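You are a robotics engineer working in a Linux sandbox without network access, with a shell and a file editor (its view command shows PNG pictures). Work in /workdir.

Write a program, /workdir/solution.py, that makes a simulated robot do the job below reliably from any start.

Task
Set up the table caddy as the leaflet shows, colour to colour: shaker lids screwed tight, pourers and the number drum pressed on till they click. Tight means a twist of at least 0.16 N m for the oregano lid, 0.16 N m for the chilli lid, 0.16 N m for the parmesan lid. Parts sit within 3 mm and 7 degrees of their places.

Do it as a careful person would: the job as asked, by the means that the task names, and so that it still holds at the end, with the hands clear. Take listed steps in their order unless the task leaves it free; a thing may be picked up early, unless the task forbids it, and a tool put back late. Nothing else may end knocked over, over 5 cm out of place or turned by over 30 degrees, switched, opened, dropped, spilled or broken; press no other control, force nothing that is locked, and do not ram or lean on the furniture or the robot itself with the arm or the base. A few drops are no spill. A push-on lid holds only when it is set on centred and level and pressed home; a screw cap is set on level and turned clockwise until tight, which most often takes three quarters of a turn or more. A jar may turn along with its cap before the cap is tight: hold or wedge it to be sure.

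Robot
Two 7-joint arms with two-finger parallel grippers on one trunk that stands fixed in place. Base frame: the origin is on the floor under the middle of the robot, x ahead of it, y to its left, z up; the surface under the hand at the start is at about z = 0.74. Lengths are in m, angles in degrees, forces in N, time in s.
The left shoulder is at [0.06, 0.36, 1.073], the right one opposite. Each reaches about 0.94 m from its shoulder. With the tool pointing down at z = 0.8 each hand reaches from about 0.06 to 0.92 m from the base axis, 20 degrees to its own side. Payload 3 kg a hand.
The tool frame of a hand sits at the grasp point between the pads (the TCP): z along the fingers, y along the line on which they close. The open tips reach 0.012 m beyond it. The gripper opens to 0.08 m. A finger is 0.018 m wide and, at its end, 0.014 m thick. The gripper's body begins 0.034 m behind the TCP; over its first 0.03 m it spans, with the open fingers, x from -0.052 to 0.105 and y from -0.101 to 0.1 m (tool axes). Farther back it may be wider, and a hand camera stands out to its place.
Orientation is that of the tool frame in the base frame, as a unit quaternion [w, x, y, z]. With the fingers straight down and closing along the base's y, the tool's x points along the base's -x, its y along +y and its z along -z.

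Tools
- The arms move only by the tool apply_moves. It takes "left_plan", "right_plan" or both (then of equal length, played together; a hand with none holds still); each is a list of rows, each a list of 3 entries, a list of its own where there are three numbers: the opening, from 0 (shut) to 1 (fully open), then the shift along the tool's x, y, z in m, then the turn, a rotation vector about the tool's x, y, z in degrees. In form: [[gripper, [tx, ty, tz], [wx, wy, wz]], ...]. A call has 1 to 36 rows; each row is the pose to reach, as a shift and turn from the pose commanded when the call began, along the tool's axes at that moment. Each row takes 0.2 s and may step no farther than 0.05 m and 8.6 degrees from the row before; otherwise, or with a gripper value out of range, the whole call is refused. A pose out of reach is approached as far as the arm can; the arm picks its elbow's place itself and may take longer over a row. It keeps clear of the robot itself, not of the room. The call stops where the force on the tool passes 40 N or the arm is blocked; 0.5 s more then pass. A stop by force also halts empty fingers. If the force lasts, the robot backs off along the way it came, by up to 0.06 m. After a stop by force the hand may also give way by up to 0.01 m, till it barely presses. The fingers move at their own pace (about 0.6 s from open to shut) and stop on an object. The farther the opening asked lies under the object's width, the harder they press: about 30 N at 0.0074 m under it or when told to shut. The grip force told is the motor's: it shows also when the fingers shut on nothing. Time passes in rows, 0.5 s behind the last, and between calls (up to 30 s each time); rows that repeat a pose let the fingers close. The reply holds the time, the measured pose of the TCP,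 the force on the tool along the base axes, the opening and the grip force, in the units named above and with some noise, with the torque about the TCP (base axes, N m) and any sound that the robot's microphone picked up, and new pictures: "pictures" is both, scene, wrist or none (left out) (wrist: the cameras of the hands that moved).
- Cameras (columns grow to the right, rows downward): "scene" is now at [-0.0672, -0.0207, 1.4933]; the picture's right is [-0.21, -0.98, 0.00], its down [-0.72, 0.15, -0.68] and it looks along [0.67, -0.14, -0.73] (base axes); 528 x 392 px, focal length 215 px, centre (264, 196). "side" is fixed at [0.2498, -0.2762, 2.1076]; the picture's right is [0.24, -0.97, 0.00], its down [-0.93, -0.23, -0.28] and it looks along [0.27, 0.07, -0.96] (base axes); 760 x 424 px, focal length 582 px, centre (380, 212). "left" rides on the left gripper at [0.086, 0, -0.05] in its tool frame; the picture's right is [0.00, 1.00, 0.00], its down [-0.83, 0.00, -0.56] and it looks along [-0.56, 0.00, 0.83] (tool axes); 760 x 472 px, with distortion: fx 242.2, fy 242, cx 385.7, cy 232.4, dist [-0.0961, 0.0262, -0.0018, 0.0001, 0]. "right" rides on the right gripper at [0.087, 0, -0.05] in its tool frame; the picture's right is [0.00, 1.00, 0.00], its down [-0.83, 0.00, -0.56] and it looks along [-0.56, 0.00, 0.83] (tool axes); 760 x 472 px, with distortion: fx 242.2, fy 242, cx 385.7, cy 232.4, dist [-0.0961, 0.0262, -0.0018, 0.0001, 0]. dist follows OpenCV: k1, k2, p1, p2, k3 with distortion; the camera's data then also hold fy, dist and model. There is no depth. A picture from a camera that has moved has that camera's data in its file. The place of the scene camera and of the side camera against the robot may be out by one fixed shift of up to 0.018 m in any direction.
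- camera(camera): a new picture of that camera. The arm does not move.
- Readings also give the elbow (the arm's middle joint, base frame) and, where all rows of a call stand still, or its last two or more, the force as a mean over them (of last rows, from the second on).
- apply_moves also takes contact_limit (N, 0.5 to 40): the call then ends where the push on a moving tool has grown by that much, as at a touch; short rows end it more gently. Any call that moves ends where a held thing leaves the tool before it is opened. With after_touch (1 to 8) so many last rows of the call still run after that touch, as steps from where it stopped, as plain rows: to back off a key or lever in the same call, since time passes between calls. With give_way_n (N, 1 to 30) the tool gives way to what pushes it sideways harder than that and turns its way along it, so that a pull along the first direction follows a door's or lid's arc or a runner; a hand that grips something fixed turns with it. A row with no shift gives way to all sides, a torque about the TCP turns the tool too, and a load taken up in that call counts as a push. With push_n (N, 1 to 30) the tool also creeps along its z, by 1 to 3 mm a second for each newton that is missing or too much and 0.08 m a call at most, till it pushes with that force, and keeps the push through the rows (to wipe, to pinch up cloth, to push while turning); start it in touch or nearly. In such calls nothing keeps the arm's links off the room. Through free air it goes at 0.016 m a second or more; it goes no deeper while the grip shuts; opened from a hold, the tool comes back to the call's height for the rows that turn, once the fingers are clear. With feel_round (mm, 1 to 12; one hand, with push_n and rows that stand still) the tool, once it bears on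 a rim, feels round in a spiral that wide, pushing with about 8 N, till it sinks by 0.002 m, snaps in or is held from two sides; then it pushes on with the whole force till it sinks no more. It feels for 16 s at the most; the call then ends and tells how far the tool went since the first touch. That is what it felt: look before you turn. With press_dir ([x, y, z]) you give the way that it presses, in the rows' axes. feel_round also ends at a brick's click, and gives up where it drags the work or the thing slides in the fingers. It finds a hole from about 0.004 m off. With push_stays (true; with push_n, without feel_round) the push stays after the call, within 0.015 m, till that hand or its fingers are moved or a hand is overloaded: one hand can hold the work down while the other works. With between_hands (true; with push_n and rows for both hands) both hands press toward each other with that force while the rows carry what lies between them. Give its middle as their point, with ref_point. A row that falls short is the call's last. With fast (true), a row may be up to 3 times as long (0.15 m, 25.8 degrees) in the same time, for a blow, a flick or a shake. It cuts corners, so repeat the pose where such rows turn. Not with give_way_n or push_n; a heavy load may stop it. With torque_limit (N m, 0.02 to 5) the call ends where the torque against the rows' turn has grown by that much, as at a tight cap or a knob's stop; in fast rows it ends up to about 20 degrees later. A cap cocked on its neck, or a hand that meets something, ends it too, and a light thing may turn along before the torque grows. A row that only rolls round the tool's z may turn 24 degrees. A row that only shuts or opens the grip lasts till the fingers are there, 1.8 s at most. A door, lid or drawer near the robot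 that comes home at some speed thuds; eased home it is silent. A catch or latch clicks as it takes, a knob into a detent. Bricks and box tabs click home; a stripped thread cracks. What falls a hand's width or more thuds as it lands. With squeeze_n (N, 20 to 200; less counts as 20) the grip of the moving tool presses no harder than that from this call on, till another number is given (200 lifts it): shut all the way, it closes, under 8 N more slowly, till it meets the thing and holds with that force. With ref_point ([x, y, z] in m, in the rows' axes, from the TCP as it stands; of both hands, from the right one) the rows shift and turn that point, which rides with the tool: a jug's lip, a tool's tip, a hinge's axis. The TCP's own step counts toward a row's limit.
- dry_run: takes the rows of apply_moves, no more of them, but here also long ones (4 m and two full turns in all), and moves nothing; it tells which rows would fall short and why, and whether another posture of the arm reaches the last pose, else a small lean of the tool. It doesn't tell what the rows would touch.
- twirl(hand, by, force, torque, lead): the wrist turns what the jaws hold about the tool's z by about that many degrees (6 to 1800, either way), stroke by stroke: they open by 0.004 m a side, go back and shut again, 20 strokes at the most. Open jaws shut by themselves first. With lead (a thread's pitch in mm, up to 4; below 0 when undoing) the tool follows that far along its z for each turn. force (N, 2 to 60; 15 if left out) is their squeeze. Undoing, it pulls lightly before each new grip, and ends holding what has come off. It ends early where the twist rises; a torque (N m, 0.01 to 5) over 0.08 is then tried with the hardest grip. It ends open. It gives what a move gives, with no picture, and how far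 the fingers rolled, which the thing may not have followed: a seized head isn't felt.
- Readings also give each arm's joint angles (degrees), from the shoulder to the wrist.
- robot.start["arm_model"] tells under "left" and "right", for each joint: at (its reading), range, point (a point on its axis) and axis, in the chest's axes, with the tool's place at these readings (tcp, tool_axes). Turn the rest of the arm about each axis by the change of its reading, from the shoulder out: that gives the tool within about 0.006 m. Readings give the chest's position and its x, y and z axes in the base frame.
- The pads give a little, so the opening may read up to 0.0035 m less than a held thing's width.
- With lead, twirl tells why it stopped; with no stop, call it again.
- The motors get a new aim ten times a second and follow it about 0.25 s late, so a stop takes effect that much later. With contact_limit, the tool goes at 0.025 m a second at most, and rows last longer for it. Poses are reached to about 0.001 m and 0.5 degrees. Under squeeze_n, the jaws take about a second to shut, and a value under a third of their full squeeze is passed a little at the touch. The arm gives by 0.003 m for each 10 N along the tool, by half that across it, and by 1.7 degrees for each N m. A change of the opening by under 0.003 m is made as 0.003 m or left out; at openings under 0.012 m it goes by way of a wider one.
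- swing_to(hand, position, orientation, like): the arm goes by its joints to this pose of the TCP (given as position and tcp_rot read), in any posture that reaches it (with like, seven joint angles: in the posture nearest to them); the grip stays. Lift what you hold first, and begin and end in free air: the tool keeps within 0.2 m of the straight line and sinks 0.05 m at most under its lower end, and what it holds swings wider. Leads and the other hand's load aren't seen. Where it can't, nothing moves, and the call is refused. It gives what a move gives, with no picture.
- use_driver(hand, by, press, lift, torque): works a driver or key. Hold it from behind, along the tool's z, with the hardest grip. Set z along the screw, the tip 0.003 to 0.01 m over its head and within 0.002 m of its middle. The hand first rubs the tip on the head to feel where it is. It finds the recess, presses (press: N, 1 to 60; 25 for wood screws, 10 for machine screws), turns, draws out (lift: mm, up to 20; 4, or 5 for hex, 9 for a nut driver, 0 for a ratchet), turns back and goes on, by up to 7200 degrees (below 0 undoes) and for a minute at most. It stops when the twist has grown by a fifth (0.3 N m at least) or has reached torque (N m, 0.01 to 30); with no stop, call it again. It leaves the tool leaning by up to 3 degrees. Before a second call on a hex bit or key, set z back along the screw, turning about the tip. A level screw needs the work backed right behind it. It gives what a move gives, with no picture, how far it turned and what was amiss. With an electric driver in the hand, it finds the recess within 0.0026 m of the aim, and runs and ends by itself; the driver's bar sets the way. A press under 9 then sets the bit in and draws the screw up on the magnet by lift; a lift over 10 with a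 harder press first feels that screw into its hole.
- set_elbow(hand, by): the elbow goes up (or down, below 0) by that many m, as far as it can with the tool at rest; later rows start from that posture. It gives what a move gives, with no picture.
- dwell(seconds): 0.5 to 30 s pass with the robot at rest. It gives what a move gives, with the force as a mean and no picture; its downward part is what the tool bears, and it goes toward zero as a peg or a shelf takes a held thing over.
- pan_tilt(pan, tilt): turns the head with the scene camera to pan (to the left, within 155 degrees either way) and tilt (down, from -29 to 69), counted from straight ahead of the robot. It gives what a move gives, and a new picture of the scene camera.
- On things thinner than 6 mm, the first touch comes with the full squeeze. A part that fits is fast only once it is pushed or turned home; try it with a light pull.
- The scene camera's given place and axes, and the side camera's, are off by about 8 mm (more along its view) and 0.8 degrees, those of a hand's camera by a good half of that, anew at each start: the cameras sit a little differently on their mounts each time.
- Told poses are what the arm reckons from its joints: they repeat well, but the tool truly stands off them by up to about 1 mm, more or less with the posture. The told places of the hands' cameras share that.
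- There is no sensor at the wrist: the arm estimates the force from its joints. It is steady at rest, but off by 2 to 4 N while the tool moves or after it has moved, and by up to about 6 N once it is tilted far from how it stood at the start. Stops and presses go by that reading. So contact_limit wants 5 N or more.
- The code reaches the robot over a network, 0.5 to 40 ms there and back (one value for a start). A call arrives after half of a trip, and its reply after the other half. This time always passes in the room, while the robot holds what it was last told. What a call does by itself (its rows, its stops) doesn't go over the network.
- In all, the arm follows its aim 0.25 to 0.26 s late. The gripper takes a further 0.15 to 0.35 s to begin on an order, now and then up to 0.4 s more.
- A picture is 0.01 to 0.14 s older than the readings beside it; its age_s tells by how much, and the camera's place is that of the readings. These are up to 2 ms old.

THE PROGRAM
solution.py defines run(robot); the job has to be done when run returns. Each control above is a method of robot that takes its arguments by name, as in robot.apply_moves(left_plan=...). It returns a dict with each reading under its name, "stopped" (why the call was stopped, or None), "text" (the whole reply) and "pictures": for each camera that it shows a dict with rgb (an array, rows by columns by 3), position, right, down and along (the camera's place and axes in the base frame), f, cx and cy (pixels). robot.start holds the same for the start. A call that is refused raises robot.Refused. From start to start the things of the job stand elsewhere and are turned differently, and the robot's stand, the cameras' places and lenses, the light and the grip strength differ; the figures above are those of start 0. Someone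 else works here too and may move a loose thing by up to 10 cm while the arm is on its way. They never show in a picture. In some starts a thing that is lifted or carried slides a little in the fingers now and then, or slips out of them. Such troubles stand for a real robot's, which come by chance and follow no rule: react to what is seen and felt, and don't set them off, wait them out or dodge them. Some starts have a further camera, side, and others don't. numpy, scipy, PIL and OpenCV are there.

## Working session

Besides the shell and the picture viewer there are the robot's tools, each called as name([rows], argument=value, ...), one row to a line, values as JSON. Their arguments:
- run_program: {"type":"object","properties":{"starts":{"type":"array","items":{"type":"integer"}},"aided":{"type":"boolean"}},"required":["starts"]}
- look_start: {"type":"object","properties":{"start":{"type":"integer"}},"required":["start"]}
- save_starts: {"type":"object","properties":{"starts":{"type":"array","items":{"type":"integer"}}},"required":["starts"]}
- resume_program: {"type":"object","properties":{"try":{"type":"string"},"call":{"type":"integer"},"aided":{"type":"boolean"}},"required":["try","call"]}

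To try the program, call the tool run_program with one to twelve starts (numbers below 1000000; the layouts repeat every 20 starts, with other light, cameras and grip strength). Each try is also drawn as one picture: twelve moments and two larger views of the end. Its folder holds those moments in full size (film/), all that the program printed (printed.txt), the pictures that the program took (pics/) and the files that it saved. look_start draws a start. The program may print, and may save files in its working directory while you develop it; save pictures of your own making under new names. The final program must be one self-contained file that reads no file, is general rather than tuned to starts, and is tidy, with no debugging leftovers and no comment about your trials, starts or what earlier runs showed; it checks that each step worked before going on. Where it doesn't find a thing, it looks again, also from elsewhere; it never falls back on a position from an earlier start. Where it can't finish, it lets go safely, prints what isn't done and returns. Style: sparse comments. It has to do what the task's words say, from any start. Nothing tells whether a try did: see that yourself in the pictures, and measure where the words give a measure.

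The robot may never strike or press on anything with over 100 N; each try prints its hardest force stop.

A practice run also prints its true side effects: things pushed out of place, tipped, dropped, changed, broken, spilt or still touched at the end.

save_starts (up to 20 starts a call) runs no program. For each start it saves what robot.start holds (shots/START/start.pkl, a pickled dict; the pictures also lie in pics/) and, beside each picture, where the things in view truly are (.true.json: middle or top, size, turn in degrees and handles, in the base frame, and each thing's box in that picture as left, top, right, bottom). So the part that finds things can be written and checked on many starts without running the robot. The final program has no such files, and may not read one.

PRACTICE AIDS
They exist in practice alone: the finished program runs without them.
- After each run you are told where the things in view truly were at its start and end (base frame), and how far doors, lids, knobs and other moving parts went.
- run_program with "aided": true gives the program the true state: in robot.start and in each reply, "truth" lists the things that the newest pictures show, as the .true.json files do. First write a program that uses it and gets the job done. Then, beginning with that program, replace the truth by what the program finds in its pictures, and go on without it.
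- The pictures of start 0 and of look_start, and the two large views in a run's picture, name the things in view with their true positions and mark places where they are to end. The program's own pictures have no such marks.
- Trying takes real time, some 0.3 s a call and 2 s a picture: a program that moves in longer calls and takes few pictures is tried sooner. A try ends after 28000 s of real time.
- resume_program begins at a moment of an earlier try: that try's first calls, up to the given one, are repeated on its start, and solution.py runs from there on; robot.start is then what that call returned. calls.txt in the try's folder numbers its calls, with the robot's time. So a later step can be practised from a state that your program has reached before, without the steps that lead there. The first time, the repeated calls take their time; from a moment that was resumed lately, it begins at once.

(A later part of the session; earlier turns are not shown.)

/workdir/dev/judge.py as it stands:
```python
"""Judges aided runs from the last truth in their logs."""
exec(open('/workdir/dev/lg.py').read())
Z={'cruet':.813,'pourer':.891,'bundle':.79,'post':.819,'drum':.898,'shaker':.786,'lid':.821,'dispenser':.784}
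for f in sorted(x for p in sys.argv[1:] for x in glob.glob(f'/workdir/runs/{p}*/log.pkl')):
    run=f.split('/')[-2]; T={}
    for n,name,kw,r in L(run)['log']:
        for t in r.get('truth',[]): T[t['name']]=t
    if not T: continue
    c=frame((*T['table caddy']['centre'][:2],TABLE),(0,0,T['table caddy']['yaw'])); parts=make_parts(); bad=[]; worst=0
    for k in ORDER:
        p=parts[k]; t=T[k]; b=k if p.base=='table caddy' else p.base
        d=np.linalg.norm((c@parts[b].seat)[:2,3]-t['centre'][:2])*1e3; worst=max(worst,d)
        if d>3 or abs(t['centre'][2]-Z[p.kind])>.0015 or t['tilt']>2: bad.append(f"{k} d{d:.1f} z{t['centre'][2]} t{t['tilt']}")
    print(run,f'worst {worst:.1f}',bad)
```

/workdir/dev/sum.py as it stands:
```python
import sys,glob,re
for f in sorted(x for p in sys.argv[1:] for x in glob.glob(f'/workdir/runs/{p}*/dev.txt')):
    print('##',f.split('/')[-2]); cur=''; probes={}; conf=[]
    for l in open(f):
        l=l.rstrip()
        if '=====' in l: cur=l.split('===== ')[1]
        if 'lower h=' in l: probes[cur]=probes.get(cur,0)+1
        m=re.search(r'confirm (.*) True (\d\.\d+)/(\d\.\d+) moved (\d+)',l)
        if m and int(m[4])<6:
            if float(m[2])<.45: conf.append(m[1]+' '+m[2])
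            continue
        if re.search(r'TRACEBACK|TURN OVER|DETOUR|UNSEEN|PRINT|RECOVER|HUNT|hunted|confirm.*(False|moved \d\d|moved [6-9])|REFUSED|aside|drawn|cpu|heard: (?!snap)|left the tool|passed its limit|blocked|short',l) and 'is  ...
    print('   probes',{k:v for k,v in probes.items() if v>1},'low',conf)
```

run_program(starts=[41,45,46,47,49,50,52,53,54,55,71,76], aided=true)

```text
start 41: the program ran to its end; ended at 713 s after 502 calls; force stops 0; side effects: none; picture: runs/028_start41/film.png
truly, at the start (base frame, m): table caddy middle [0.691, -0.016, 0.753], turned -94.0 degrees; oil cruet middle [0.76, 0.252, 0.805], turned -129.0 degrees; vinegar cruet middle [0.593, -0.23, 0.805], turned 88.0 degrees; oregano shaker middle [0.646, 0.226, 0.778], turned 115.0 degrees; chilli shaker middle [0.549, 0.158, 0.778], turned 154.0 degrees; parmesan shaker middle [0.434, 0.033, 0.778], turned 175.0 degrees; toothpick dispenser middle [0.72, -0.414, 0.776], turned -97.0 degrees; napkin bundle middle [0.736, -0.317, 0.782], turned -87.0 degrees; number post middle [0.527, -0.089, 0.75], turned 78.0 degrees; oil pourer middle [0.731, 0.351, 0.755], turned 144.0 degrees; vinegar pourer middle [0.639, -0.331, 0.755], turned -83.0 degrees; oregano lid middle [0.437, -0.116, 0.748], turned -113.0 degrees; chilli lid middle [0.671, -0.49, 0.748], turned -98.0 degrees; parmesan lid middle [0.476, -0.222, 0.748], turned 132.0 degrees; number drum middle [0.466, 0.297, 0.76], turned 61.0 degrees
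truly, at the end (base frame, m): table caddy middle [0.694, -0.017, 0.753], turned -94.0 degrees; oil cruet middle [0.75, 0.077, 0.813], turned -144.0 degrees; vinegar cruet middle [0.735, -0.118, 0.813], turned 103.0 degrees; oregano shaker middle [0.653, 0.085, 0.786], turned 38.0 degrees; chilli shaker middle [0.648, 0.02, 0.786], turned 95.0 degrees; parmesan shaker middle [0.645, -0.046, 0.786], turned 48.0 degrees; toothpick dispenser middle [0.639, -0.11, 0.784], turned -71.0 degrees; napkin bundle middle [0.749, -0.021, 0.79], turned -94.0 degrees; number post middle [0.701, -0.017, 0.819], turned -4.0 degrees; oil pourer middle [0.75, 0.077, 0.891], turned 96.0 degrees; vinegar pourer middle [0.735, -0.118, 0.891], turned -85.0 degrees; oregano lid middle [0.653, 0.085, 0.821], turned 30.0 degrees; chilli lid middle [0.648, 0.02, 0.821], turned 14.0 degrees; parmesan lid middle [0.645, -0.046, 0.821], turned -66.0 degrees; number drum middle [0.701, -0.017, 0.898], turned 26.0 degrees
The caddy is set up.

start 45: the program ran to its end; ended at 793 s after 561 calls; force stops 0; side effects: none; picture: runs/028_start45/film.png
truly, at the start (base frame, m): table caddy middle [0.6, -0.1, 0.753], turned -90.0 degrees; oil cruet middle [0.411, 0.092, 0.805], turned 127.0 degrees; vinegar cruet middle [0.738, -0.119, 0.805], turned 178.0 degrees; oregano shaker middle [0.608, 0.201, 0.778], turned -86.0 degrees; chilli shaker middle [0.69, 0.121, 0.778], turned -55.0 degrees; parmesan shaker middle [0.479, 0.237, 0.778], turned -146.0 degrees; toothpick dispenser middle [0.445, -0.213, 0.776], turned -156.0 degrees; napkin bundle middle [0.564, -0.374, 0.782], turned 123.0 degrees; number post middle [0.469, -0.068, 0.75], turned 99.0 degrees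; oil pourer middle [0.612, 0.096, 0.755], turned 50.0 degrees; vinegar pourer middle [0.464, -0.396, 0.755], turned 157.0 degrees; oregano lid middle [0.727, -0.378, 0.748], turned -16.0 degrees; chilli lid middle [0.828, -0.453, 0.748], turned 55.0 degrees; parmesan lid middle [0.73, -0.302, 0.748], turned 13.0 degrees; number drum middle [0.407, -0.021, 0.76], turned 101.0 degrees; leaflet middle [0.915, -0.187, 0.873], turned -92.0 degrees
truly, at the end (base frame, m): table caddy middle [0.602, -0.102, 0.753], turned -90.0 degrees; oil cruet middle [0.65, -0.003, 0.813], turned 107.0 degrees; vinegar cruet middle [0.65, -0.2, 0.813], turned 177.0 degrees; oregano shaker middle [0.554, -0.003, 0.786], turned -154.0 degrees; chilli shaker middle [0.555, -0.069, 0.786], turned -174.0 degrees; parmesan shaker middle [0.555, -0.135, 0.786], turned 121.0 degrees; toothpick dispenser middle [0.553, -0.199, 0.784], turned 155.0 degrees; napkin bundle middle [0.658, -0.101, 0.79], turned 90.0 degrees; number post middle [0.608, -0.101, 0.819], turned 90.0 degrees; oil pourer middle [0.65, -0.003, 0.891], turned 67.0 degrees; vinegar pourer middle [0.65, -0.2, 0.891], turned -88.0 degrees; oregano lid middle [0.554, -0.003, 0.821], turned 115.0 degrees; chilli lid middle [0.555, -0.069, 0.821], turned 73.0 degrees; parmesan lid middle [0.555, -0.135, 0.821], turned 120.0 degrees; number drum middle [0.608, -0.101, 0.898], turned 91.0 degrees
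number post: the right arm was held up: stopped (right hand): the held thing left the tool; the commanded pose is now the measured one
The caddy is set up.

start 46: the program ran to its end; ended at 690 s after 498 calls; force stops 0; side effects: none; picture: runs/028_start46/film.png
truly, at the start (base frame, m): table caddy middle [0.577, -0.11, 0.753], turned -96.0 degrees; oil cruet middle [0.665, 0.246, 0.805], turned -68.0 degrees; vinegar cruet middle [0.516, -0.439, 0.805], turned -122.0 degrees; oregano shaker middle [0.494, 0.096, 0.778], turned 163.0 degrees; chilli shaker middle [0.478, 0.234, 0.778], turned 81.0 degrees; parmesan shaker middle [0.399, 0.161, 0.778], turned 26.0 degrees; toothpick dispenser middle [0.628, -0.337, 0.776], turned -148.0 degrees; napkin bundle middle [0.702, -0.389, 0.782], turned 104.0 degrees; number post middle [0.405, -0.068, 0.75], turned 87.0 degrees; oil pourer middle [0.644, 0.083, 0.755], turned 122.0 degrees; vinegar pourer middle [0.457, -0.355, 0.755], turned -76.0 degrees; oregano lid middle [0.379, -0.332, 0.748], turned -31.0 degrees; chilli lid middle [0.404, -0.455, 0.748], turned 64.0 degrees; parmesan lid middle [0.336, -0.186, 0.748], turned 92.0 degrees; number drum middle [0.409, -0.221, 0.76], turned 160.0 degrees; leaflet middle [0.878, 0.019, 0.873], turned -95.0 degrees
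truly, at the end (base frame, m): table caddy middle [0.579, -0.109, 0.753], turned -96.0 degrees; oil cruet middle [0.638, -0.017, 0.813], turned -85.0 degrees; vinegar cruet middle [0.617, -0.212, 0.813], turned -97.0 degrees; oregano shaker middle [0.542, -0.005, 0.786], turned 93.0 degrees; chilli shaker middle [0.534, -0.071, 0.786], turned 80.0 degrees; parmesan shaker middle [0.529, -0.136, 0.786], turned -57.0 degrees; toothpick dispenser middle [0.521, -0.201, 0.784], turned -134.0 degrees; napkin bundle middle [0.635, -0.114, 0.79], turned 84.0 degrees; number post middle [0.585, -0.11, 0.819], turned -6.0 degrees; oil pourer middle [0.638, -0.017, 0.891], turned -45.0 degrees; vinegar pourer middle [0.617, -0.212, 0.891], turned -106.0 degrees; oregano lid middle [0.542, -0.005, 0.821], turned 128.0 degrees; chilli lid middle [0.534, -0.071, 0.821], turned -6.0 degrees; parmesan lid middle [0.529, -0.136, 0.821], turned 82.0 degrees; number drum middle [0.585, -0.11, 0.898], turned 174.0 degrees
The caddy is set up.

start 47: the program ran to its end; ended at 655 s after 474 calls; force stops 0; side effects: none; picture: runs/028_start47/film.png
truly, at the start (base frame, m): table caddy middle [0.666, -0.04, 0.753], turned -90.0 degrees; oil cruet middle [0.671, 0.193, 0.805], turned 138.0 degrees; vinegar cruet middle [0.819, -0.145, 0.805], turned -149.0 degrees; oregano shaker middle [0.783, 0.349, 0.778], turned -129.0 degrees; chilli shaker middle [0.584, 0.231, 0.778], turned 132.0 degrees; parmesan shaker middle [0.572, 0.142, 0.778], turned 19.0 degrees; toothpick dispenser middle [0.525, -0.195, 0.776], turned 87.0 degrees; napkin bundle middle [0.782, -0.284, 0.782], turned -49.0 degrees; number post middle [0.535, -0.025, 0.75], turned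 107.0 degrees; oil pourer middle [0.641, 0.356, 0.755], turned 89.0 degrees; vinegar pourer middle [0.476, -0.264, 0.755], turned 103.0 degrees; oregano lid middle [0.585, -0.401, 0.748], turned 13.0 degrees; chilli lid middle [0.413, 0.024, 0.748], turned 95.0 degrees; parmesan lid middle [0.682, -0.263, 0.748], turned 175.0 degrees; number drum middle [0.485, 0.253, 0.76], turned -16.0 degrees
truly, at the end (base frame, m): table caddy middle [0.668, -0.04, 0.753], turned -90.0 degrees; oil cruet middle [0.716, 0.058, 0.813], turned 138.0 degrees; vinegar cruet middle [0.717, -0.137, 0.813], turned -149.0 degrees; oregano shaker middle [0.62, 0.059, 0.786], turned 156.0 degrees; chilli shaker middle [0.621, -0.007, 0.786], turned 71.0 degrees; parmesan shaker middle [0.619, -0.072, 0.786], turned -56.0 degrees; toothpick dispenser middle [0.621, -0.137, 0.784], turned 97.0 degrees; napkin bundle middle [0.724, -0.039, 0.79], turned -90.0 degrees; number post middle [0.674, -0.039, 0.819], turned 0.0 degrees; oil pourer middle [0.716, 0.058, 0.891], turned 91.0 degrees; vinegar pourer middle [0.717, -0.137, 0.891], turned -100.0 degrees; oregano lid middle [0.62, 0.059, 0.821], turned 178.0 degrees; chilli lid middle [0.621, -0.007, 0.821], turned -66.0 degrees; parmesan lid middle [0.619, -0.072, 0.821], turned -49.0 degrees; number drum middle [0.674, -0.039, 0.898], turned -46.0 degrees
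The caddy is set up.

start 49: the program ran to its end; ended at 736 s after 534 calls; force stops 0; side effects: none; picture: runs/028_start49/film.png
truly, at the start (base frame, m): table caddy middle [0.674, 0.044, 0.753], turned -178.0 degrees; oil cruet middle [0.729, 0.208, 0.805], turned 73.0 degrees; vinegar cruet middle [0.819, -0.145, 0.805], turned -151.0 degrees; oregano shaker middle [0.466, -0.054, 0.778], turned -110.0 degrees; chilli shaker middle [0.676, 0.442, 0.778], turned -51.0 degrees; parmesan shaker middle [0.562, 0.295, 0.778], turned 33.0 degrees; toothpick dispenser middle [0.736, -0.152, 0.776], turned -113.0 degrees; napkin bundle middle [0.681, -0.135, 0.782], turned -87.0 degrees; number post middle [0.465, 0.097, 0.75], turned 74.0 degrees; oil pourer middle [0.484, 0.236, 0.755], turned -114.0 degrees; vinegar pourer middle [0.504, -0.224, 0.755], turned 119.0 degrees; oregano lid middle [0.458, -0.142, 0.748], turned 68.0 degrees; chilli lid middle [0.733, -0.233, 0.748], turned -18.0 degrees; parmesan lid middle [0.659, -0.233, 0.748], turned -180.0 degrees; number drum middle [0.445, 0.339, 0.76], turned 41.0 degrees
truly, at the end (base frame, m): table caddy middle [0.679, 0.043, 0.753], turned -178.0 degrees; oil cruet middle [0.779, -0.001, 0.813], turned 75.0 degrees; vinegar cruet middle [0.583, -0.008, 0.813], turned -140.0 degrees; oregano shaker middle [0.776, 0.095, 0.786], turned -146.0 degrees; chilli shaker middle [0.71, 0.093, 0.786], turned -124.0 degrees; parmesan shaker middle [0.644, 0.09, 0.786], turned 28.0 degrees; toothpick dispenser middle [0.578, 0.088, 0.784], turned -91.0 degrees; napkin bundle middle [0.68, -0.014, 0.79], turned 2.0 degrees; number post middle [0.679, 0.037, 0.819], turned -88.0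 degrees; oil pourer middle [0.779, -0.001, 0.891], turned 92.0 degrees; vinegar pourer middle [0.583, -0.008, 0.891], turned -58.0 degrees; oregano lid middle [0.776, 0.095, 0.821], turned -98.0 degrees; chilli lid middle [0.71, 0.093, 0.821], turned -111.0 degrees; parmesan lid middle [0.644, 0.09, 0.821], turned -65.0 degrees; number drum middle [0.679, 0.037, 0.898], turned 33.0 degrees
The caddy is set up.

start 50: the program ran to its end; ended at 714 s after 508 calls; force stops 0; side effects: none; picture: runs/028_start50/film.png
truly, at the start (base frame, m): table caddy middle [0.661, 0.035, 0.753], turned -107.0 degrees; oil cruet middle [0.804, 0.417, 0.805], turned 160.0 degrees; vinegar cruet middle [0.746, -0.203, 0.805], turned 148.0 degrees; oregano shaker middle [0.458, -0.091, 0.778], turned -115.0 degrees; chilli shaker middle [0.585, 0.295, 0.778], turned -44.0 degrees; parmesan shaker middle [0.743, 0.239, 0.778], turned 98.0 degrees; toothpick dispenser middle [0.73, -0.326, 0.776], turned 108.0 degrees; napkin bundle middle [0.622, -0.208, 0.782], turned 82.0 degrees; number post middle [0.497, 0.154, 0.75], turned 74.0 degrees; oil pourer middle [0.666, 0.401, 0.755], turned -96.0 degrees; vinegar pourer middle [0.559, -0.315, 0.755], turned -46.0 degrees; oregano lid middle [0.482, -0.243, 0.748], turned -168.0 degrees; chilli lid middle [0.369, -0.195, 0.748], turned 11.0 degrees; parmesan lid middle [0.41, 0.18, 0.748], turned 44.0 degrees; number drum middle [0.502, 0.341, 0.76], turned -130.0 degrees; leaflet middle [0.958, 0.041, 0.873], turned -97.0 degrees
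truly, at the end (base frame, m): table caddy middle [0.664, 0.036, 0.753], turned -107.0 degrees; oil cruet middle [0.74, 0.115, 0.813], turned 133.0 degrees; vinegar cruet middle [0.681, -0.071, 0.813], turned 161.0 degrees; oregano shaker middle [0.648, 0.145, 0.786], turned -167.0 degrees; chilli shaker middle [0.628, 0.083, 0.786], turned -90.0 degrees; parmesan shaker middle [0.608, 0.02, 0.786], turned 82.0 degrees; toothpick dispenser middle [0.589, -0.043, 0.784], turned 141.0 degrees; napkin bundle middle [0.717, 0.019, 0.79], turned 73.0 degrees; number post middle [0.67, 0.034, 0.819], turned -17.0 degrees; oil pourer middle [0.74, 0.115, 0.891], turned 63.0 degrees; vinegar pourer middle [0.681, -0.071, 0.891], turned -57.0 degrees; oregano lid middle [0.648, 0.145, 0.821], turned -30.0 degrees; chilli lid middle [0.628, 0.083, 0.821], turned 174.0 degrees; parmesan lid middle [0.608, 0.02, 0.821], turned 137.0 degrees; number drum middle [0.67, 0.034, 0.898], turned -157.0 degrees
The caddy is set up.

start 52: the program ran to its end; ended at 744 s after 533 calls; force stops 0; side effects: none; picture: runs/028_start52/film.png
truly, at the start (base frame, m): table caddy middle [0.55, 0.05, 0.753], turned -90.0 degrees; oil cruet middle [0.746, 0.278, 0.805], turned 28.0 degrees; vinegar cruet middle [0.712, -0.073, 0.805], turned -147.0 degrees; oregano shaker middle [0.539, 0.25, 0.778], turned -113.0 degrees; chilli shaker middle [0.69, 0.192, 0.778], turned 108.0 degrees; parmesan shaker middle [0.711, 0.052, 0.778], turned 24.0 degrees; toothpick dispenser middle [0.414, -0.146, 0.776], turned -14.0 degrees; napkin bundle middle [0.504, -0.165, 0.782], turned 77.0 degrees; number post middle [0.379, 0.128, 0.75], turned 69.0 degrees;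 oil pourer middle [0.548, 0.387, 0.755], turned 176.0 degrees; vinegar pourer middle [0.711, -0.153, 0.755], turned -134.0 degrees; oregano lid middle [0.657, -0.328, 0.748], turned -99.0 degrees; chilli lid middle [0.349, -0.246, 0.748], turned 133.0 degrees; parmesan lid middle [0.602, -0.171, 0.748], turned -162.0 degrees; number drum middle [0.661, 0.3, 0.76], turned 27.0 degrees; leaflet middle [0.872, -0.002, 0.873], turned -86.0 degrees
truly, at the end (base frame, m): table caddy middle [0.552, 0.051, 0.753], turned -90.0 degrees; oil cruet middle [0.6, 0.149, 0.813], turned 8.0 degrees; vinegar cruet middle [0.6, -0.047, 0.813], turned -140.0 degrees; oregano shaker middle [0.504, 0.15, 0.786], turned -173.0 degrees; chilli shaker middle [0.503, 0.085, 0.786], turned 122.0 degrees; parmesan shaker middle [0.504, 0.019, 0.786], turned 17.0 degrees; toothpick dispenser middle [0.504, -0.046, 0.784], turned 6.0 degrees; napkin bundle middle [0.608, 0.051, 0.79], turned 90.0 degrees; number post middle [0.558, 0.051, 0.819], turned 0.0 degrees; oil pourer middle [0.6, 0.149, 0.891], turned -99.0 degrees; vinegar pourer middle [0.6, -0.047, 0.891], turned -61.0 degrees; oregano lid middle [0.504, 0.15, 0.821], turned 60.0 degrees; chilli lid middle [0.503, 0.085, 0.821], turned -155.0 degrees; parmesan lid middle [0.504, 0.019, 0.821], turned -49.0 degrees; number drum middle [0.558, 0.051, 0.898], turned -4.0 degrees
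vinegar cruet: the left arm was held up: stopped in row 3 (left hand): the held thing left the tool; the commanded pose is now the measured one
The caddy is set up.

start 53: the program ran to its end; ended at 844 s after 557 calls; force stops 0; side effects: none; picture: runs/028_start53/film.png
truly, at the start (base frame, m): table caddy middle [0.595, -0.018, 0.753], turned -163.0 degrees; oil cruet middle [0.578, 0.208, 0.805], turned -126.0 degrees; vinegar cruet middle [0.354, -0.31, 0.805], turned -106.0 degrees; oregano shaker middle [0.397, 0.33, 0.778], turned 83.0 degrees; chilli shaker middle [0.554, 0.368, 0.778], turned 66.0 degrees; parmesan shaker middle [0.481, 0.203, 0.778], turned 79.0 degrees; toothpick dispenser middle [0.398, -0.057, 0.776], turned 77.0 degrees; napkin bundle middle [0.471, -0.252, 0.782], turned -30.0 degrees; number post middle [0.405, 0.071, 0.75], turned 91.0 degrees; oil pourer middle [0.666, 0.167, 0.755], turned -128.0 degrees; vinegar pourer middle [0.732, -0.219, 0.755], turned 145.0 degrees; oregano lid middle [0.485, -0.437, 0.748], turned -57.0 degrees; chilli lid middle [0.625, -0.264, 0.748], turned 178.0 degrees; parmesan lid middle [0.378, -0.17, 0.748], turned 175.0 degrees; number drum middle [0.347, 0.145, 0.76], turned -125.0 degrees; leaflet middle [0.895, -0.038, 0.873], turned -91.0 degrees
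truly, at the end (base frame, m): table caddy middle [0.598, -0.02, 0.753], turned -164.0 degrees; oil cruet middle [0.705, -0.037, 0.813], turned -150.0 degrees; vinegar cruet middle [0.518, -0.092, 0.813], turned -120.0 degrees; oregano shaker middle [0.679, 0.055, 0.786], turned 74.0 degrees; chilli shaker middle [0.617, 0.036, 0.786], turned -18.0 degrees; parmesan shaker middle [0.553, 0.018, 0.786], turned 79.0 degrees; toothpick dispenser middle [0.489, -0.001, 0.784], turned 93.0 degrees; napkin bundle middle [0.613, -0.073, 0.79], turned 16.0 degrees; number post middle [0.6, -0.025, 0.819], turned -74.0 degrees; oil pourer middle [0.747, 0.122, 0.751], turned 23.0 degrees; vinegar pourer middle [0.518, -0.092, 0.891], turned -24.0 degrees; oregano lid middle [0.679, 0.055, 0.821], turned 143.0 degrees; chilli lid middle [0.617, 0.036, 0.821], turned -36.0 degrees; parmesan lid middle [0.553, 0.018, 0.821], turned 112.0 degrees; number drum middle [0.6, -0.025, 0.898], turned -149.0 degrees
oil pourer: no way to take it to its place
oil pourer: no way to take it to its place
oil pourer: no way to take it to its place
oil pourer: no way to take it to its place
oil pourer: no way to take it to its place
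oil pourer: no way to take it to its place
oil pourer: no way to take it to its place
oil pourer: no way to take it to its place
Not done: oil pourer

start 54: the program ran to its end; ended at 709 s after 491 calls; force stops 0; side effects: none; picture: runs/028_start54/film.png
truly, at the start (base frame, m): table caddy middle [0.558, -0.152, 0.753], turned -91.0 degrees; oil cruet middle [0.764, -0.076, 0.805], turned 107.0 degrees; vinegar cruet middle [0.414, -0.349, 0.805], turned 175.0 degrees; oregano shaker middle [0.474, 0.03, 0.778], turned -85.0 degrees; chilli shaker middle [0.774, 0.09, 0.778], turned 167.0 degrees; parmesan shaker middle [0.664, 0.031, 0.778], turned 91.0 degrees; toothpick dispenser middle [0.689, -0.213, 0.776], turned -86.0 degrees; napkin bundle middle [0.614, -0.525, 0.782], turned -27.0 degrees; number post middle [0.425, -0.203, 0.75], turned 78.0 degrees; oil pourer middle [0.478, 0.209, 0.755], turned -102.0 degrees; vinegar pourer middle [0.761, -0.362, 0.755], turned -129.0 degrees; oregano lid middle [0.59, -0.354, 0.748], turned -83.0 degrees; chilli lid middle [0.49, -0.497, 0.748], turned -118.0 degrees; parmesan lid middle [0.686, -0.35, 0.748], turned -121.0 degrees; number drum middle [0.453, 0.122, 0.76], turned 29.0 degrees
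truly, at the end (base frame, m): table caddy middle [0.56, -0.152, 0.753], turned -91.0 degrees; oil cruet middle [0.61, -0.054, 0.813], turned 116.0 degrees; vinegar cruet middle [0.606, -0.252, 0.813], turned 173.0 degrees; oregano shaker middle [0.513, -0.053, 0.786], turned -116.0 degrees; chilli shaker middle [0.513, -0.119, 0.786], turned 70.0 degrees; parmesan shaker middle [0.512, -0.184, 0.786], turned 46.0 degrees; toothpick dispenser middle [0.509, -0.25, 0.784], turned 174.0 degrees; napkin bundle middle [0.616, -0.153, 0.79], turned 89.0 degrees; number post middle [0.566, -0.152, 0.819], turned -1.0 degrees; oil pourer middle [0.61, -0.054, 0.891], turned 89.0 degrees; vinegar pourer middle [0.606, -0.252, 0.891], turned -91.0 degrees; oregano lid middle [0.513, -0.053, 0.821], turned 6.0 degrees; chilli lid middle [0.513, -0.119, 0.821], turned 15.0 degrees; parmesan lid middle [0.512, -0.184, 0.821], turned -67.0 degrees; number drum middle [0.566, -0.152, 0.898], turned -1.0 degrees
The caddy is set up.

start 55: the program ran to its end; ended at 706 s after 508 calls; force stops 0; side effects: none; picture: runs/028_start55/film.png
truly, at the start (base frame, m): table caddy middle [0.586, -0.061, 0.753], turned -78.0 degrees; oil cruet middle [0.749, 0.012, 0.805], turned -143.0 degrees; vinegar cruet middle [0.447, -0.261, 0.805], turned 70.0 degrees; oregano shaker middle [0.795, 0.129, 0.778], turned 7.0 degrees; chilli shaker middle [0.646, 0.267, 0.778], turned 81.0 degrees; parmesan shaker middle [0.759, 0.23, 0.778], turned -45.0 degrees; toothpick dispenser middle [0.396, -0.069, 0.776], turned -91.0 degrees; napkin bundle middle [0.712, -0.471, 0.782], turned 32.0 degrees; number post middle [0.44, -0.008, 0.75], turned 91.0 degrees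; oil pourer middle [0.543, 0.12, 0.755], turned 1.0 degrees; vinegar pourer middle [0.774, -0.161, 0.755], turned 145.0 degrees; oregano lid middle [0.564, -0.298, 0.748], turned -145.0 degrees; chilli lid middle [0.421, -0.18, 0.748], turned -39.0 degrees; parmesan lid middle [0.515, -0.39, 0.748], turned -22.0 degrees; number drum middle [0.389, -0.015, 0.76], turned -91.0 degrees
truly, at the end (base frame, m): table caddy middle [0.588, -0.062, 0.753], turned -78.0 degrees; oil cruet middle [0.614, 0.044, 0.813], turned -131.0 degrees; vinegar cruet middle [0.655, -0.148, 0.813], turned 92.0 degrees; oregano shaker middle [0.52, 0.024, 0.786], turned -72.0 degrees; chilli shaker middle [0.535, -0.04, 0.786], turned 5.0 degrees; parmesan shaker middle [0.549, -0.104, 0.786], turned -107.0 degrees; toothpick dispenser middle [0.561, -0.168, 0.784], turned -109.0 degrees; napkin bundle middle [0.642, -0.05, 0.79], turned 102.0 degrees; number post middle [0.594, -0.061, 0.819], turned 12.0 degrees; oil pourer middle [0.614, 0.044, 0.891], turned 62.0 degrees; vinegar pourer middle [0.655, -0.148, 0.891], turned -58.0 degrees; oregano lid middle [0.52, 0.024, 0.821], turned 6.0 degrees; chilli lid middle [0.535, -0.04, 0.821], turned 104.0 degrees; parmesan lid middle [0.549, -0.104, 0.821], turned 75.0 degrees; number drum middle [0.594, -0.061, 0.898], turned -89.0 degrees
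The caddy is set up.

start 71: the program ran to its end; ended at 831 s after 555 calls; force stops 0; side effects: none; picture: runs/028_start71/film.png
truly, at the start (base frame, m): table caddy middle [0.701, 0.047, 0.753], turned 85.0 degrees; oil cruet middle [0.863, 0.11, 0.805], turned 59.0 degrees; vinegar cruet middle [0.715, -0.28, 0.805], turned 161.0 degrees; oregano shaker middle [0.647, 0.388, 0.778], turned 109.0 degrees; chilli shaker middle [0.464, 0.305, 0.778], turned 123.0 degrees; parmesan shaker middle [0.779, 0.402, 0.778], turned 175.0 degrees; toothpick dispenser middle [0.569, -0.107, 0.776], turned -79.0 degrees; napkin bundle middle [0.577, -0.207, 0.782], turned 71.0 degrees; number post middle [0.506, 0.105, 0.75], turned 71.0 degrees; oil pourer middle [0.673, 0.255, 0.755], turned 79.0 degrees; vinegar pourer middle [0.527, -0.345, 0.755], turned 124.0 degrees; oregano lid middle [0.858, -0.062, 0.748], turned 168.0 degrees; chilli lid middle [0.763, -0.156, 0.748], turned 125.0 degrees; parmesan lid middle [0.508, -0.024, 0.748], turned 140.0 degrees; number drum middle [0.562, 0.3, 0.76], turned 66.0 degrees
truly, at the end (base frame, m): table caddy middle [0.66, 0.047, 0.753], turned 73.0 degrees; oil cruet middle [0.586, -0.033, 0.813], turned 45.0 degrees; vinegar cruet middle [0.642, 0.155, 0.813], turned -165.0 degrees; oregano shaker middle [0.678, -0.061, 0.786], turned 53.0 degrees; chilli shaker middle [0.697, 0.003, 0.786], turned 103.0 degrees; parmesan shaker middle [0.717, 0.066, 0.786], turned 39.0 degrees; toothpick dispenser middle [0.734, 0.127, 0.784], turned 84.0 degrees; napkin bundle middle [0.606, 0.063, 0.79], turned 73.0 degrees; number post middle [0.655, 0.049, 0.819], turned 73.0 degrees; oil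 pourer middle [0.586, -0.033, 0.891], turned -144.0 degrees; vinegar pourer middle [0.642, 0.155, 0.891], turned -66.0 degrees; oregano lid middle [0.882, 0.006, 0.748], turned 169.0 degrees; chilli lid middle [0.697, 0.003, 0.821], turned -58.0 degrees; parmesan lid middle [0.717, 0.066, 0.821], turned 105.0 degrees; number drum middle [0.655, 0.049, 0.898], turned 50.0 degrees
oregano lid: no way to take it to its place
oregano lid: no way to take it to its place
oregano lid: no way to take it to its place
oregano lid: no way to take it to its place
oregano lid: no way to take it to its place
oregano lid: no way to take it to its place
oregano lid: no way to take it to its place
oregano lid: no way to take it to its place
Not done: oregano lid

start 76: the program ran to its end; ended at 927 s after 652 calls; force stops 0; side effects: none; picture: runs/028_start76/film.png
truly, at the start (base frame, m): table caddy middle [0.717, -0.052, 0.753], turned 87.0 degrees; oil cruet middle [0.765, 0.168, 0.805], turned 102.0 degrees; vinegar cruet middle [0.865, -0.235, 0.805], turned 57.0 degrees; oregano shaker middle [0.61, 0.207, 0.778], turned 109.0 degrees; chilli shaker middle [0.717, 0.244, 0.778], turned 110.0 degrees; parmesan shaker middle [0.612, 0.132, 0.778], turned -152.0 degrees; toothpick dispenser middle [0.782, -0.328, 0.776], turned -168.0 degrees; napkin bundle middle [0.608, -0.325, 0.782], turned -91.0 degrees; number post middle [0.56, -0.007, 0.75], turned 59.0 degrees; oil pourer middle [0.79, 0.271, 0.755], turned 78.0 degrees; vinegar pourer middle [0.732, -0.256, 0.755], turned -50.0 degrees; oregano lid middle [0.541, -0.139, 0.748], turned -175.0 degrees; chilli lid middle [0.615, -0.463, 0.748], turned -26.0 degrees; parmesan lid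 middle [0.515, 0.209, 0.748], turned -39.0 degrees; number drum middle [0.629, 0.346, 0.76], turned -2.0 degrees; leaflet middle [1.016, 0.032, 0.873], turned -85.0 degrees
truly, at the end (base frame, m): table caddy middle [0.678, -0.049, 0.753], turned 64.0 degrees; oil cruet middle [0.592, -0.115, 0.813], turned 75.0 degrees; vinegar cruet middle [0.679, 0.06, 0.813], turned 81.0 degrees; oregano shaker middle [0.677, -0.157, 0.786], turned 74.0 degrees; chilli shaker middle [0.706, -0.1, 0.786], turned 156.0 degrees; parmesan shaker middle [0.735, -0.04, 0.786], turned -2.0 degrees; toothpick dispenser middle [0.765, 0.017, 0.784], turned -115.0 degrees; napkin bundle middle [0.628, -0.025, 0.79], turned -116.0 degrees; number post middle [0.673, -0.047, 0.819], turned -116.0 degrees; oil pourer middle [0.592, -0.115, 0.891], turned 63.0 degrees; vinegar pourer middle [0.679, 0.06, 0.891], turned -66.0 degrees; oregano lid middle [0.677, -0.157, 0.821], turned -20.0 degrees; chilli lid middle [0.706, -0.1, 0.821], turned 151.0 degrees; parmesan lid middle [0.735, -0.04, 0.821], turned 103.0 degrees; number drum middle [0.673, -0.047, 0.898], turned -28.0 degrees
The caddy is set up.
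```

```bash
cd /workdir && python3 dev/sum.py 028 | cut -c1-260; python3 dev/judge.py 028 | cut -c1-260; python3 dev/depths.py 028 | cut -c1-200; wc -l src/*.py; ls
```

```text
## 028_start41
   [95 129s]  aside napkin bundle
   [502 713s] cpu 27
   probes {'vinegar pourer': 2} low []
## 028_start45
   [74 105s]  aside chilli shaker
   [163 220s]    confirm number post False 0.27/0.27 moved 0 [-1.  -0.4  0. ] tilt 90.0/90
   [163 220s] HUNT number post
   [168 230s]  hunted [ 0.2 -1.3  0. ] tilt 90.0/90
   [175 237s]    confirm number post False 0.31/0.33 moved 0 [-0.7 -0.8  0. ] tilt 90.0/90
   [181 244s]    > swing_to heard: thud | stopped (right hand): the held thing left the tool; the commanded pose is now the measured one
   [181 244s] PRINT number post: the right arm was held up: stopped (right hand): the held thing left the tool; the commanded pose is now the measured one
   [181 244s] RECOVER
   [185 248s] HUNT number post
   [191 263s]  hunted [ 0.2 -1.5  0. ] tilt 90.0/90
   [202 277s] REFUSED swing_to it found no way there; nothing moved
   [272 359s] REFUSED swing_to it found no way there; nothing moved
   [559 793s] cpu 35
   probes {'oil pourer': 2, 'number post': 2, 'parmesan shaker': 3} low []
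## 028_start46
   [107 144s] REFUSED swing_to it found no way there; nothing moved
   [497 690s] cpu 25
   probes {} low []
## 028_start47
   [474 655s] cpu 27
   probes {} low []
## 028_start49
   [292 356s] REFUSED swing_to it found no way there; nothing moved
   [293 358s] REFUSED swing_to it found no way there; nothing moved
   [532 736s] cpu 26
   probes {'oil cruet': 3, 'number post': 3, 'chilli shaker': 3, 'parmesan shaker': 2, 'oregano shaker': 3} low []
## 028_start50
   [96 135s]  aside napkin bundle
   [508 714s] cpu 28
   probes {'vinegar pourer': 2} low []
## 028_start52
   [64 92s]    > apply_moves stopped in row 3 (left hand): the held thing left the tool; the commanded pose is now the measured one
   [64 92s] PRINT vinegar cruet: the left arm was held up: stopped in row 3 (left hand): the held thing left the tool; the commanded pose is now the measured one
   [64 92s] RECOVER
   [68 96s] HUNT vinegar cruet
   [73 103s]  hunted [ 0.6  1.  -0. ] tilt 0.0/0
   [99 132s]    confirm oil pourer True 0.05/0.64 moved 78 [-11.9  -7.7  -3.5] tilt 111.0/91
   [102 140s]    confirm oil pourer True 0.42/0.73 moved 11 [ 0.8  0.9 -0. ] tilt 90.0/90
   [182 234s] REFUSED swing_to it found no way there; nothing moved
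   [532 744s] cpu 28
   probes {'number drum': 3} low ['number drum 0.35']
## 028_start53
   [82 120s]    confirm oil pourer True 0.05/0.82 moved 92 [-0.4  0.   0.5] tilt 111.0/111
   [82 120s] PRINT oil pourer: no way to take it to its place
   [82 120s] RECOVER
   [86 128s] HUNT oil pourer
   [91 136s]  hunted [0.5 0.6 0.5] tilt 111.0/111
   [91 136s] PRINT oil pourer: no way to take it to its place
   [91 136s] RECOVER
   [94 142s] HUNT oil pourer
   [99 150s]  hunted [ 1.  -0.1  0.5] tilt 111.0/111
   [99 150s] PRINT oil pourer: no way to take it to its place
   [99 150s] RECOVER
   [102 157s] HUNT oil pourer
   [107 166s]  hunted [ 1.6 -0.1  0.5] tilt 111.0/111
   [107 166s] PRINT oil pourer: no way to take it to its place
   [107 166s] RECOVER
   [110 172s] HUNT oil pourer
   [115 182s]  hunted [ 1.1 -0.4  0.5] tilt 111.0/111
   [340 482s]    > apply_moves stopped in row 4 (left hand): the held thing left the tool; the commanded pose is now the measured one
   [476 708s]    > apply_moves stopped in row 4 (left hand): the held thing left the tool; the commanded pose is now the measured one
   [515 763s] PRINT oil pourer: no way to take it to its place
   [515 763s] RECOVER
   [518 769s] HUNT oil pourer
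   [523 778s]  hunted [ 0.6 -0.3  0.5] tilt 111.0/111
   [523 778s] PRINT oil pourer: no way to take it to its place
   [523 778s] RECOVER
   [527 787s] HUNT oil pourer
   [532 795s]  hunted [0.6 0.2 0.5] tilt 111.0/111
   [532 795s] PRINT oil pourer: no way to take it to its place
   [532 795s] RECOVER
   [535 802s] HUNT oil pourer
   [540 812s]  hunted [0.7 0.3 0.5] tilt 111.0/111
   [540 812s] PRINT oil pourer: no way to take it to its place
   [540 812s] RECOVER
   [543 818s] HUNT oil pourer
   [548 828s]  hunted [1.6 0.1 0.5] tilt 111.0/111
   [557 844s] PRINT Not done: oil pourer
   [557 844s] cpu 31
   probes {'number post': 2} low []
## 028_start54
   [491 709s] cpu 26
   probes {'number post': 2} low []
## 028_start55
   [88 125s] REFUSED swing_to it found no way there; nothing moved
   [507 706s] cpu 29
   probes {'number post': 3} low []
## 028_start71
   [32 46s]  aside number post
   [64 116s] drawn [-0.  -1.3  0. ] tilt 0.0/0 {'name': 'table caddy', 'centre': [0.657, 0.047, 0.753], 'size': [0.27, 0.168, 0.026], 'yaw': 73.0, 'tilt': 0, 'foot_top_z': [0.74, 0.766], 'n': 64}
   [156 224s]    confirm number post False 0.31/0.36 moved 0 [-1.2 -0.6  0. ] tilt 90.0/90
   [330 442s]    > apply_moves stopped in row 4 (right hand): the held thing left the tool; the commanded pose is now the measured one
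   [452 645s]    confirm oregano lid True 0.07/0.88 moved 66 [-1.9 -7.6  0. ] tilt 0.0/0
   [452 645s] PRINT oregano lid: no way to take it to its place
   [452 645s] RECOVER
   [457 655s] HUNT oregano lid
   [462 663s]  hunted [-0.5 -0.2  0. ] tilt 0.0/0
   [462 663s] PRINT oregano lid: no way to take it to its place
   [462 663s] RECOVER
   [465 669s] HUNT oregano lid
   [470 679s]  hunted [-0.4  0.1  0. ] tilt 0.0/0
   [470 679s] PRINT oregano lid: no way to take it to its place
   [470 679s] RECOVER
   [473 686s] HUNT oregano lid
   [478 696s]  hunted [-0.1  0.2  0. ] tilt 0.0/0
   [478 696s] PRINT oregano lid: no way to take it to its place
   [478 696s] RECOVER
   [481 702s] HUNT oregano lid
   [486 712s]  hunted [-0.1 -0.5  0. ] tilt 0.0/0
   [516 758s] PRINT oregano lid: no way to take it to its place
   [516 758s] RECOVER
   [518 760s] HUNT oregano lid
   [522 764s]  hunted [-0.8  0.7  0. ] tilt 0.0/0
   [522 764s] PRINT oregano lid: no way to take it to its place
   [522 764s] RECOVER
   [524 766s] HUNT oregano lid
   [529 775s]  hunted [-0.4 -0.7  0. ] tilt 0.0/0
   [529 775s] PRINT oregano lid: no way to take it to its place
   [529 775s] RECOVER
   [532 783s] HUNT oregano lid
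   [537 794s]  hunted [-1.4  1.3  0. ] tilt 0.0/0
   [537 794s] PRINT oregano lid: no way to take it to its place
   [537 794s] RECOVER
   [540 800s] HUNT oregano lid
   [545 810s]  hunted [-0.8 -0.7  0. ] tilt 0.0/0
   [555 831s] PRINT Not done: oregano lid
   [555 831s] cpu 40
   probes {'number post': 2} low []
## 028_start76
   [32 48s]  aside oregano lid
   [49 86s]  aside number post
   [56 102s]    confirm number post False 0.03/0.65 moved 0 [ 49.2 -14.9  -0. ] tilt 90.0/90
   [56 102s] HUNT number post
   [62 111s]  hunted [ 0.3  0.2 -0. ] tilt 90.0/90
   [62 111s]  aside number post
   [93 166s] drawn [-0.6  0.6  0.2] tilt 0.0/0 {'name': 'table caddy', 'centre': [0.672, -0.052, 0.753], 'size': [0.27, 0.168, 0.026], 'yaw': 63.0, 'tilt': 0, 'foot_top_z': [0.74, 0.766], 'n': 93}
   [234 328s]  UNSEEN napkin bundle 1
   [652 927s] cpu 50
   probes {'': 2, 'vinegar pourer': 10, 'number post': 2, 'toothpick dispenser': 2} low []
028_start41 worst 1.4 []
028_start45 worst 1.4 []
028_start46 worst 1.6 []
028_start47 worst 1.4 []
028_start49 worst 1.5 []
028_start50 worst 1.8 []
028_start52 worst 1.4 []
028_start53 worst 166.4 ['oil pourer d166.4 z0.751 t111']
028_start54 worst 1.6 []
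028_start55 worst 1.1 []
028_start71 worst 215.4 ['oregano lid d215.4 z0.748 t0']
028_start76 worst 1.6 []
028_start41 lean  30 x 60 n11 T 628 max 5.6 last 5.5 res first 0.8 early 0.9 late 1.0 q6 1 q7 8..86
028_start41 lean  30 x 70 n10 T 648 max 5.5 last 5.5 res first 1.2 early 1.2 late 1.0 q6 5 q7 47..106
028_start41 lean  30 x 80 n 9 T 649 max 5.6 last 5.2 res first 0.9 early 0.8 late 0.7 q6 -4 q7 -38..76
028_start45 lean  30 x 65 n11 T 653 max 4.8 last 4.8 res first 0.3 early 0.3 late 0.3 q6 -1 q7 47..107
028_start45 lean -40 x 80 n 9 T 647 max 5.6 last 5.3 res first 0.6 early 0.8 late 0.8 q6 -4 q7 -69..-56
028_start45 lean -40 x 85 n 9 T 644 max 4.9 last 4.9 res first 0.3 early 0.4 late 0.4 q6 1 q7 -57..-41
028_start46 lean -40 x 60 n12 T 674 max 4.8 last 4.8 res first 0.2 early 0.2 late 0.3 q6 9 q7 -49..-32
028_start46 lean -40 x 65 n11 T 654 max 4.5 last 3.5 res first -0.1 early -0.2 late -0.8 q6 6 q7 -67..-56
028_start46 lean -40 x 85 n 9 T 643 max 4.8 last 4.8 res first 0.1 early 0.2 late -0.0 q6 11 q7 -53..-38
028_start47 lean  30 x 70 n10 T 648 max 4.5 last 4.5 res first 0.0 early -0.0 late -0.0 q6 2 q7 29..103
028_start47 lean  30 x 70 n10 T 624 max 5.2 last 5.0 res first 0.6 early 0.7 late 0.6 q6 -6 q7 -60..34
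028_start47 lean -40 x 90 n 8 T 629 max 4.9 last 4.8 res first 0.3 early 0.3 late 0.3 q6 -7 q7 -97..-53
028_start49 lean  38 x 80 n 9 T 649 max 5.2 last 4.8 res first 0.4 early 0.4 late 0.5 q6 3 q7 -125..-77
028_start49 lean  30 x 70 n10 T 624 max 5.0 last 5.0 res first 0.3 early 0.3 late 0.4 q6 -2 q7 -104..-27
028_start49 lean  10 x 65 n11 T 652 max 5.0 last 4.8 res first 0.2 early 0.3 late 0.3 q6 50 q7 -130..-66
028_start50 lean -40 x 85 n 9 T 643 max 4.8 last 4.8 res first 0.2 early 0.2 late 0.1 q6 -8 q7 -113..-63
028_start50 lean  30 x 55 n12 T 638 max 4.8 last 4.7 res first -0.1 early 0.1 late 0.2 q6 -3 q7 -7..76
028_start50 lean  30 x 80 n10 T 659 max 4.7 last 4.7 res first 0.1 early 0.1 late -0.0 q6 -7 q7 -62..32
028_start52 lean -40 x 65 n11 T 654 max 4.9 last 4.9 res first 0.4 early 0.5 late 0.4 q6 -18 q7 -68..-43
028_start52 lean -40 x 60 n11 T 629 max 4.5 last 4.5 res first -0.0 early 0.0 late -0.0 q6 13 q7 -48..-36
028_start52 lean -40 x 90 n 8 T 628 max 5.1 last 4.7 res first 0.3 early 0.4 late 0.2 q6 10 q7 -72..-40
028_start53 lean  30 x 80 n 9 T 648 max 4.6 last 4.5 res first -0.1 early 0.0 late -0.0 q6 -4 q7 -100..-9
028_start53 lean  30 x 70 n10 T 649 max 4.6 last 4.6 res first 0.0 early 0.1 late -0.1 q6 -11 q7 -54..16
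028_start53 lean  38 x 90 n 8 T 629 max 4.7 last 4.7 res first -0.2 early 0.1 late 0.1 q6 4 q7 -132..-84
028_start54 lean  30 x 65 n11 T 652 max 4.6 last 4.1 res first -0.0 early 0.0 late -0.0 q6 -1 q7 54..109
028_start54 lean  20 x 65 n11 T 655 max 4.8 last 4.6 res first 0.3 early 0.2 late 0.1 q6 -1 q7 -76..22
028_start54 lean -40 x 90 n 8 T 629 max 4.4 last 4.2 res first 0.0 early 0.1 late -0.3 q6 10 q7 -47..-32
028_start55 lean -40 x 65 n11 T 652 max 4.7 last 4.2 res first 0.0 early 0.2 late 0.1 q6 12 q7 -54..-46
028_start55 lean -40 x 80 n 9 T 647 max 4.8 last 4.4 res first 0.0 early 0.1 late -0.1 q6 8 q7 -66..-49
028_start55 lean -40 x 80 n10 T 658 max 4.8 last 4.6 res first 0.0 early 0.0 late 0.1 q6 3 q7 -56..-38
028_start71 lean  20 x 65 n12 T 699 max 5.0 last 4.7 res first 0.2 early 0.0 late 0.2 q6 53 q7 -158..-96
028_start71 lean  20 x 65 n11 T 653 max 4.9 last 4.1 res first -0.2 early -0.1 late -0.4 q6 74 q7 -191..-134
028_start76 lean  30 x 70 n10 T 624 max 3.7 last 3.7 res first -0.7 early -0.7 late -0.9 q6 46 q7 -157..-100
028_start76 lean  20 x 35 n20 T 699 max 4.0 last 3.9 res first -0.7 early -0.8 late -0.6 q6 62 q7 -140..-104
028_start76 lean  38 x 85 n 9 T 643 max 3.9 last 3.5 res first -0.3 early -0.6 late -0.9 q6 27 q7 -155..-105
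  382 src/p1.py
  302 src/p2.py
  527 src/p3.py
  668 src/p4.py
 1879 total
cal
dev
exp1.py
lib0.py
pics
runs
shots
solution.py
src
src_bak_020
src_bak_024
src_bak_026
start0
v
```

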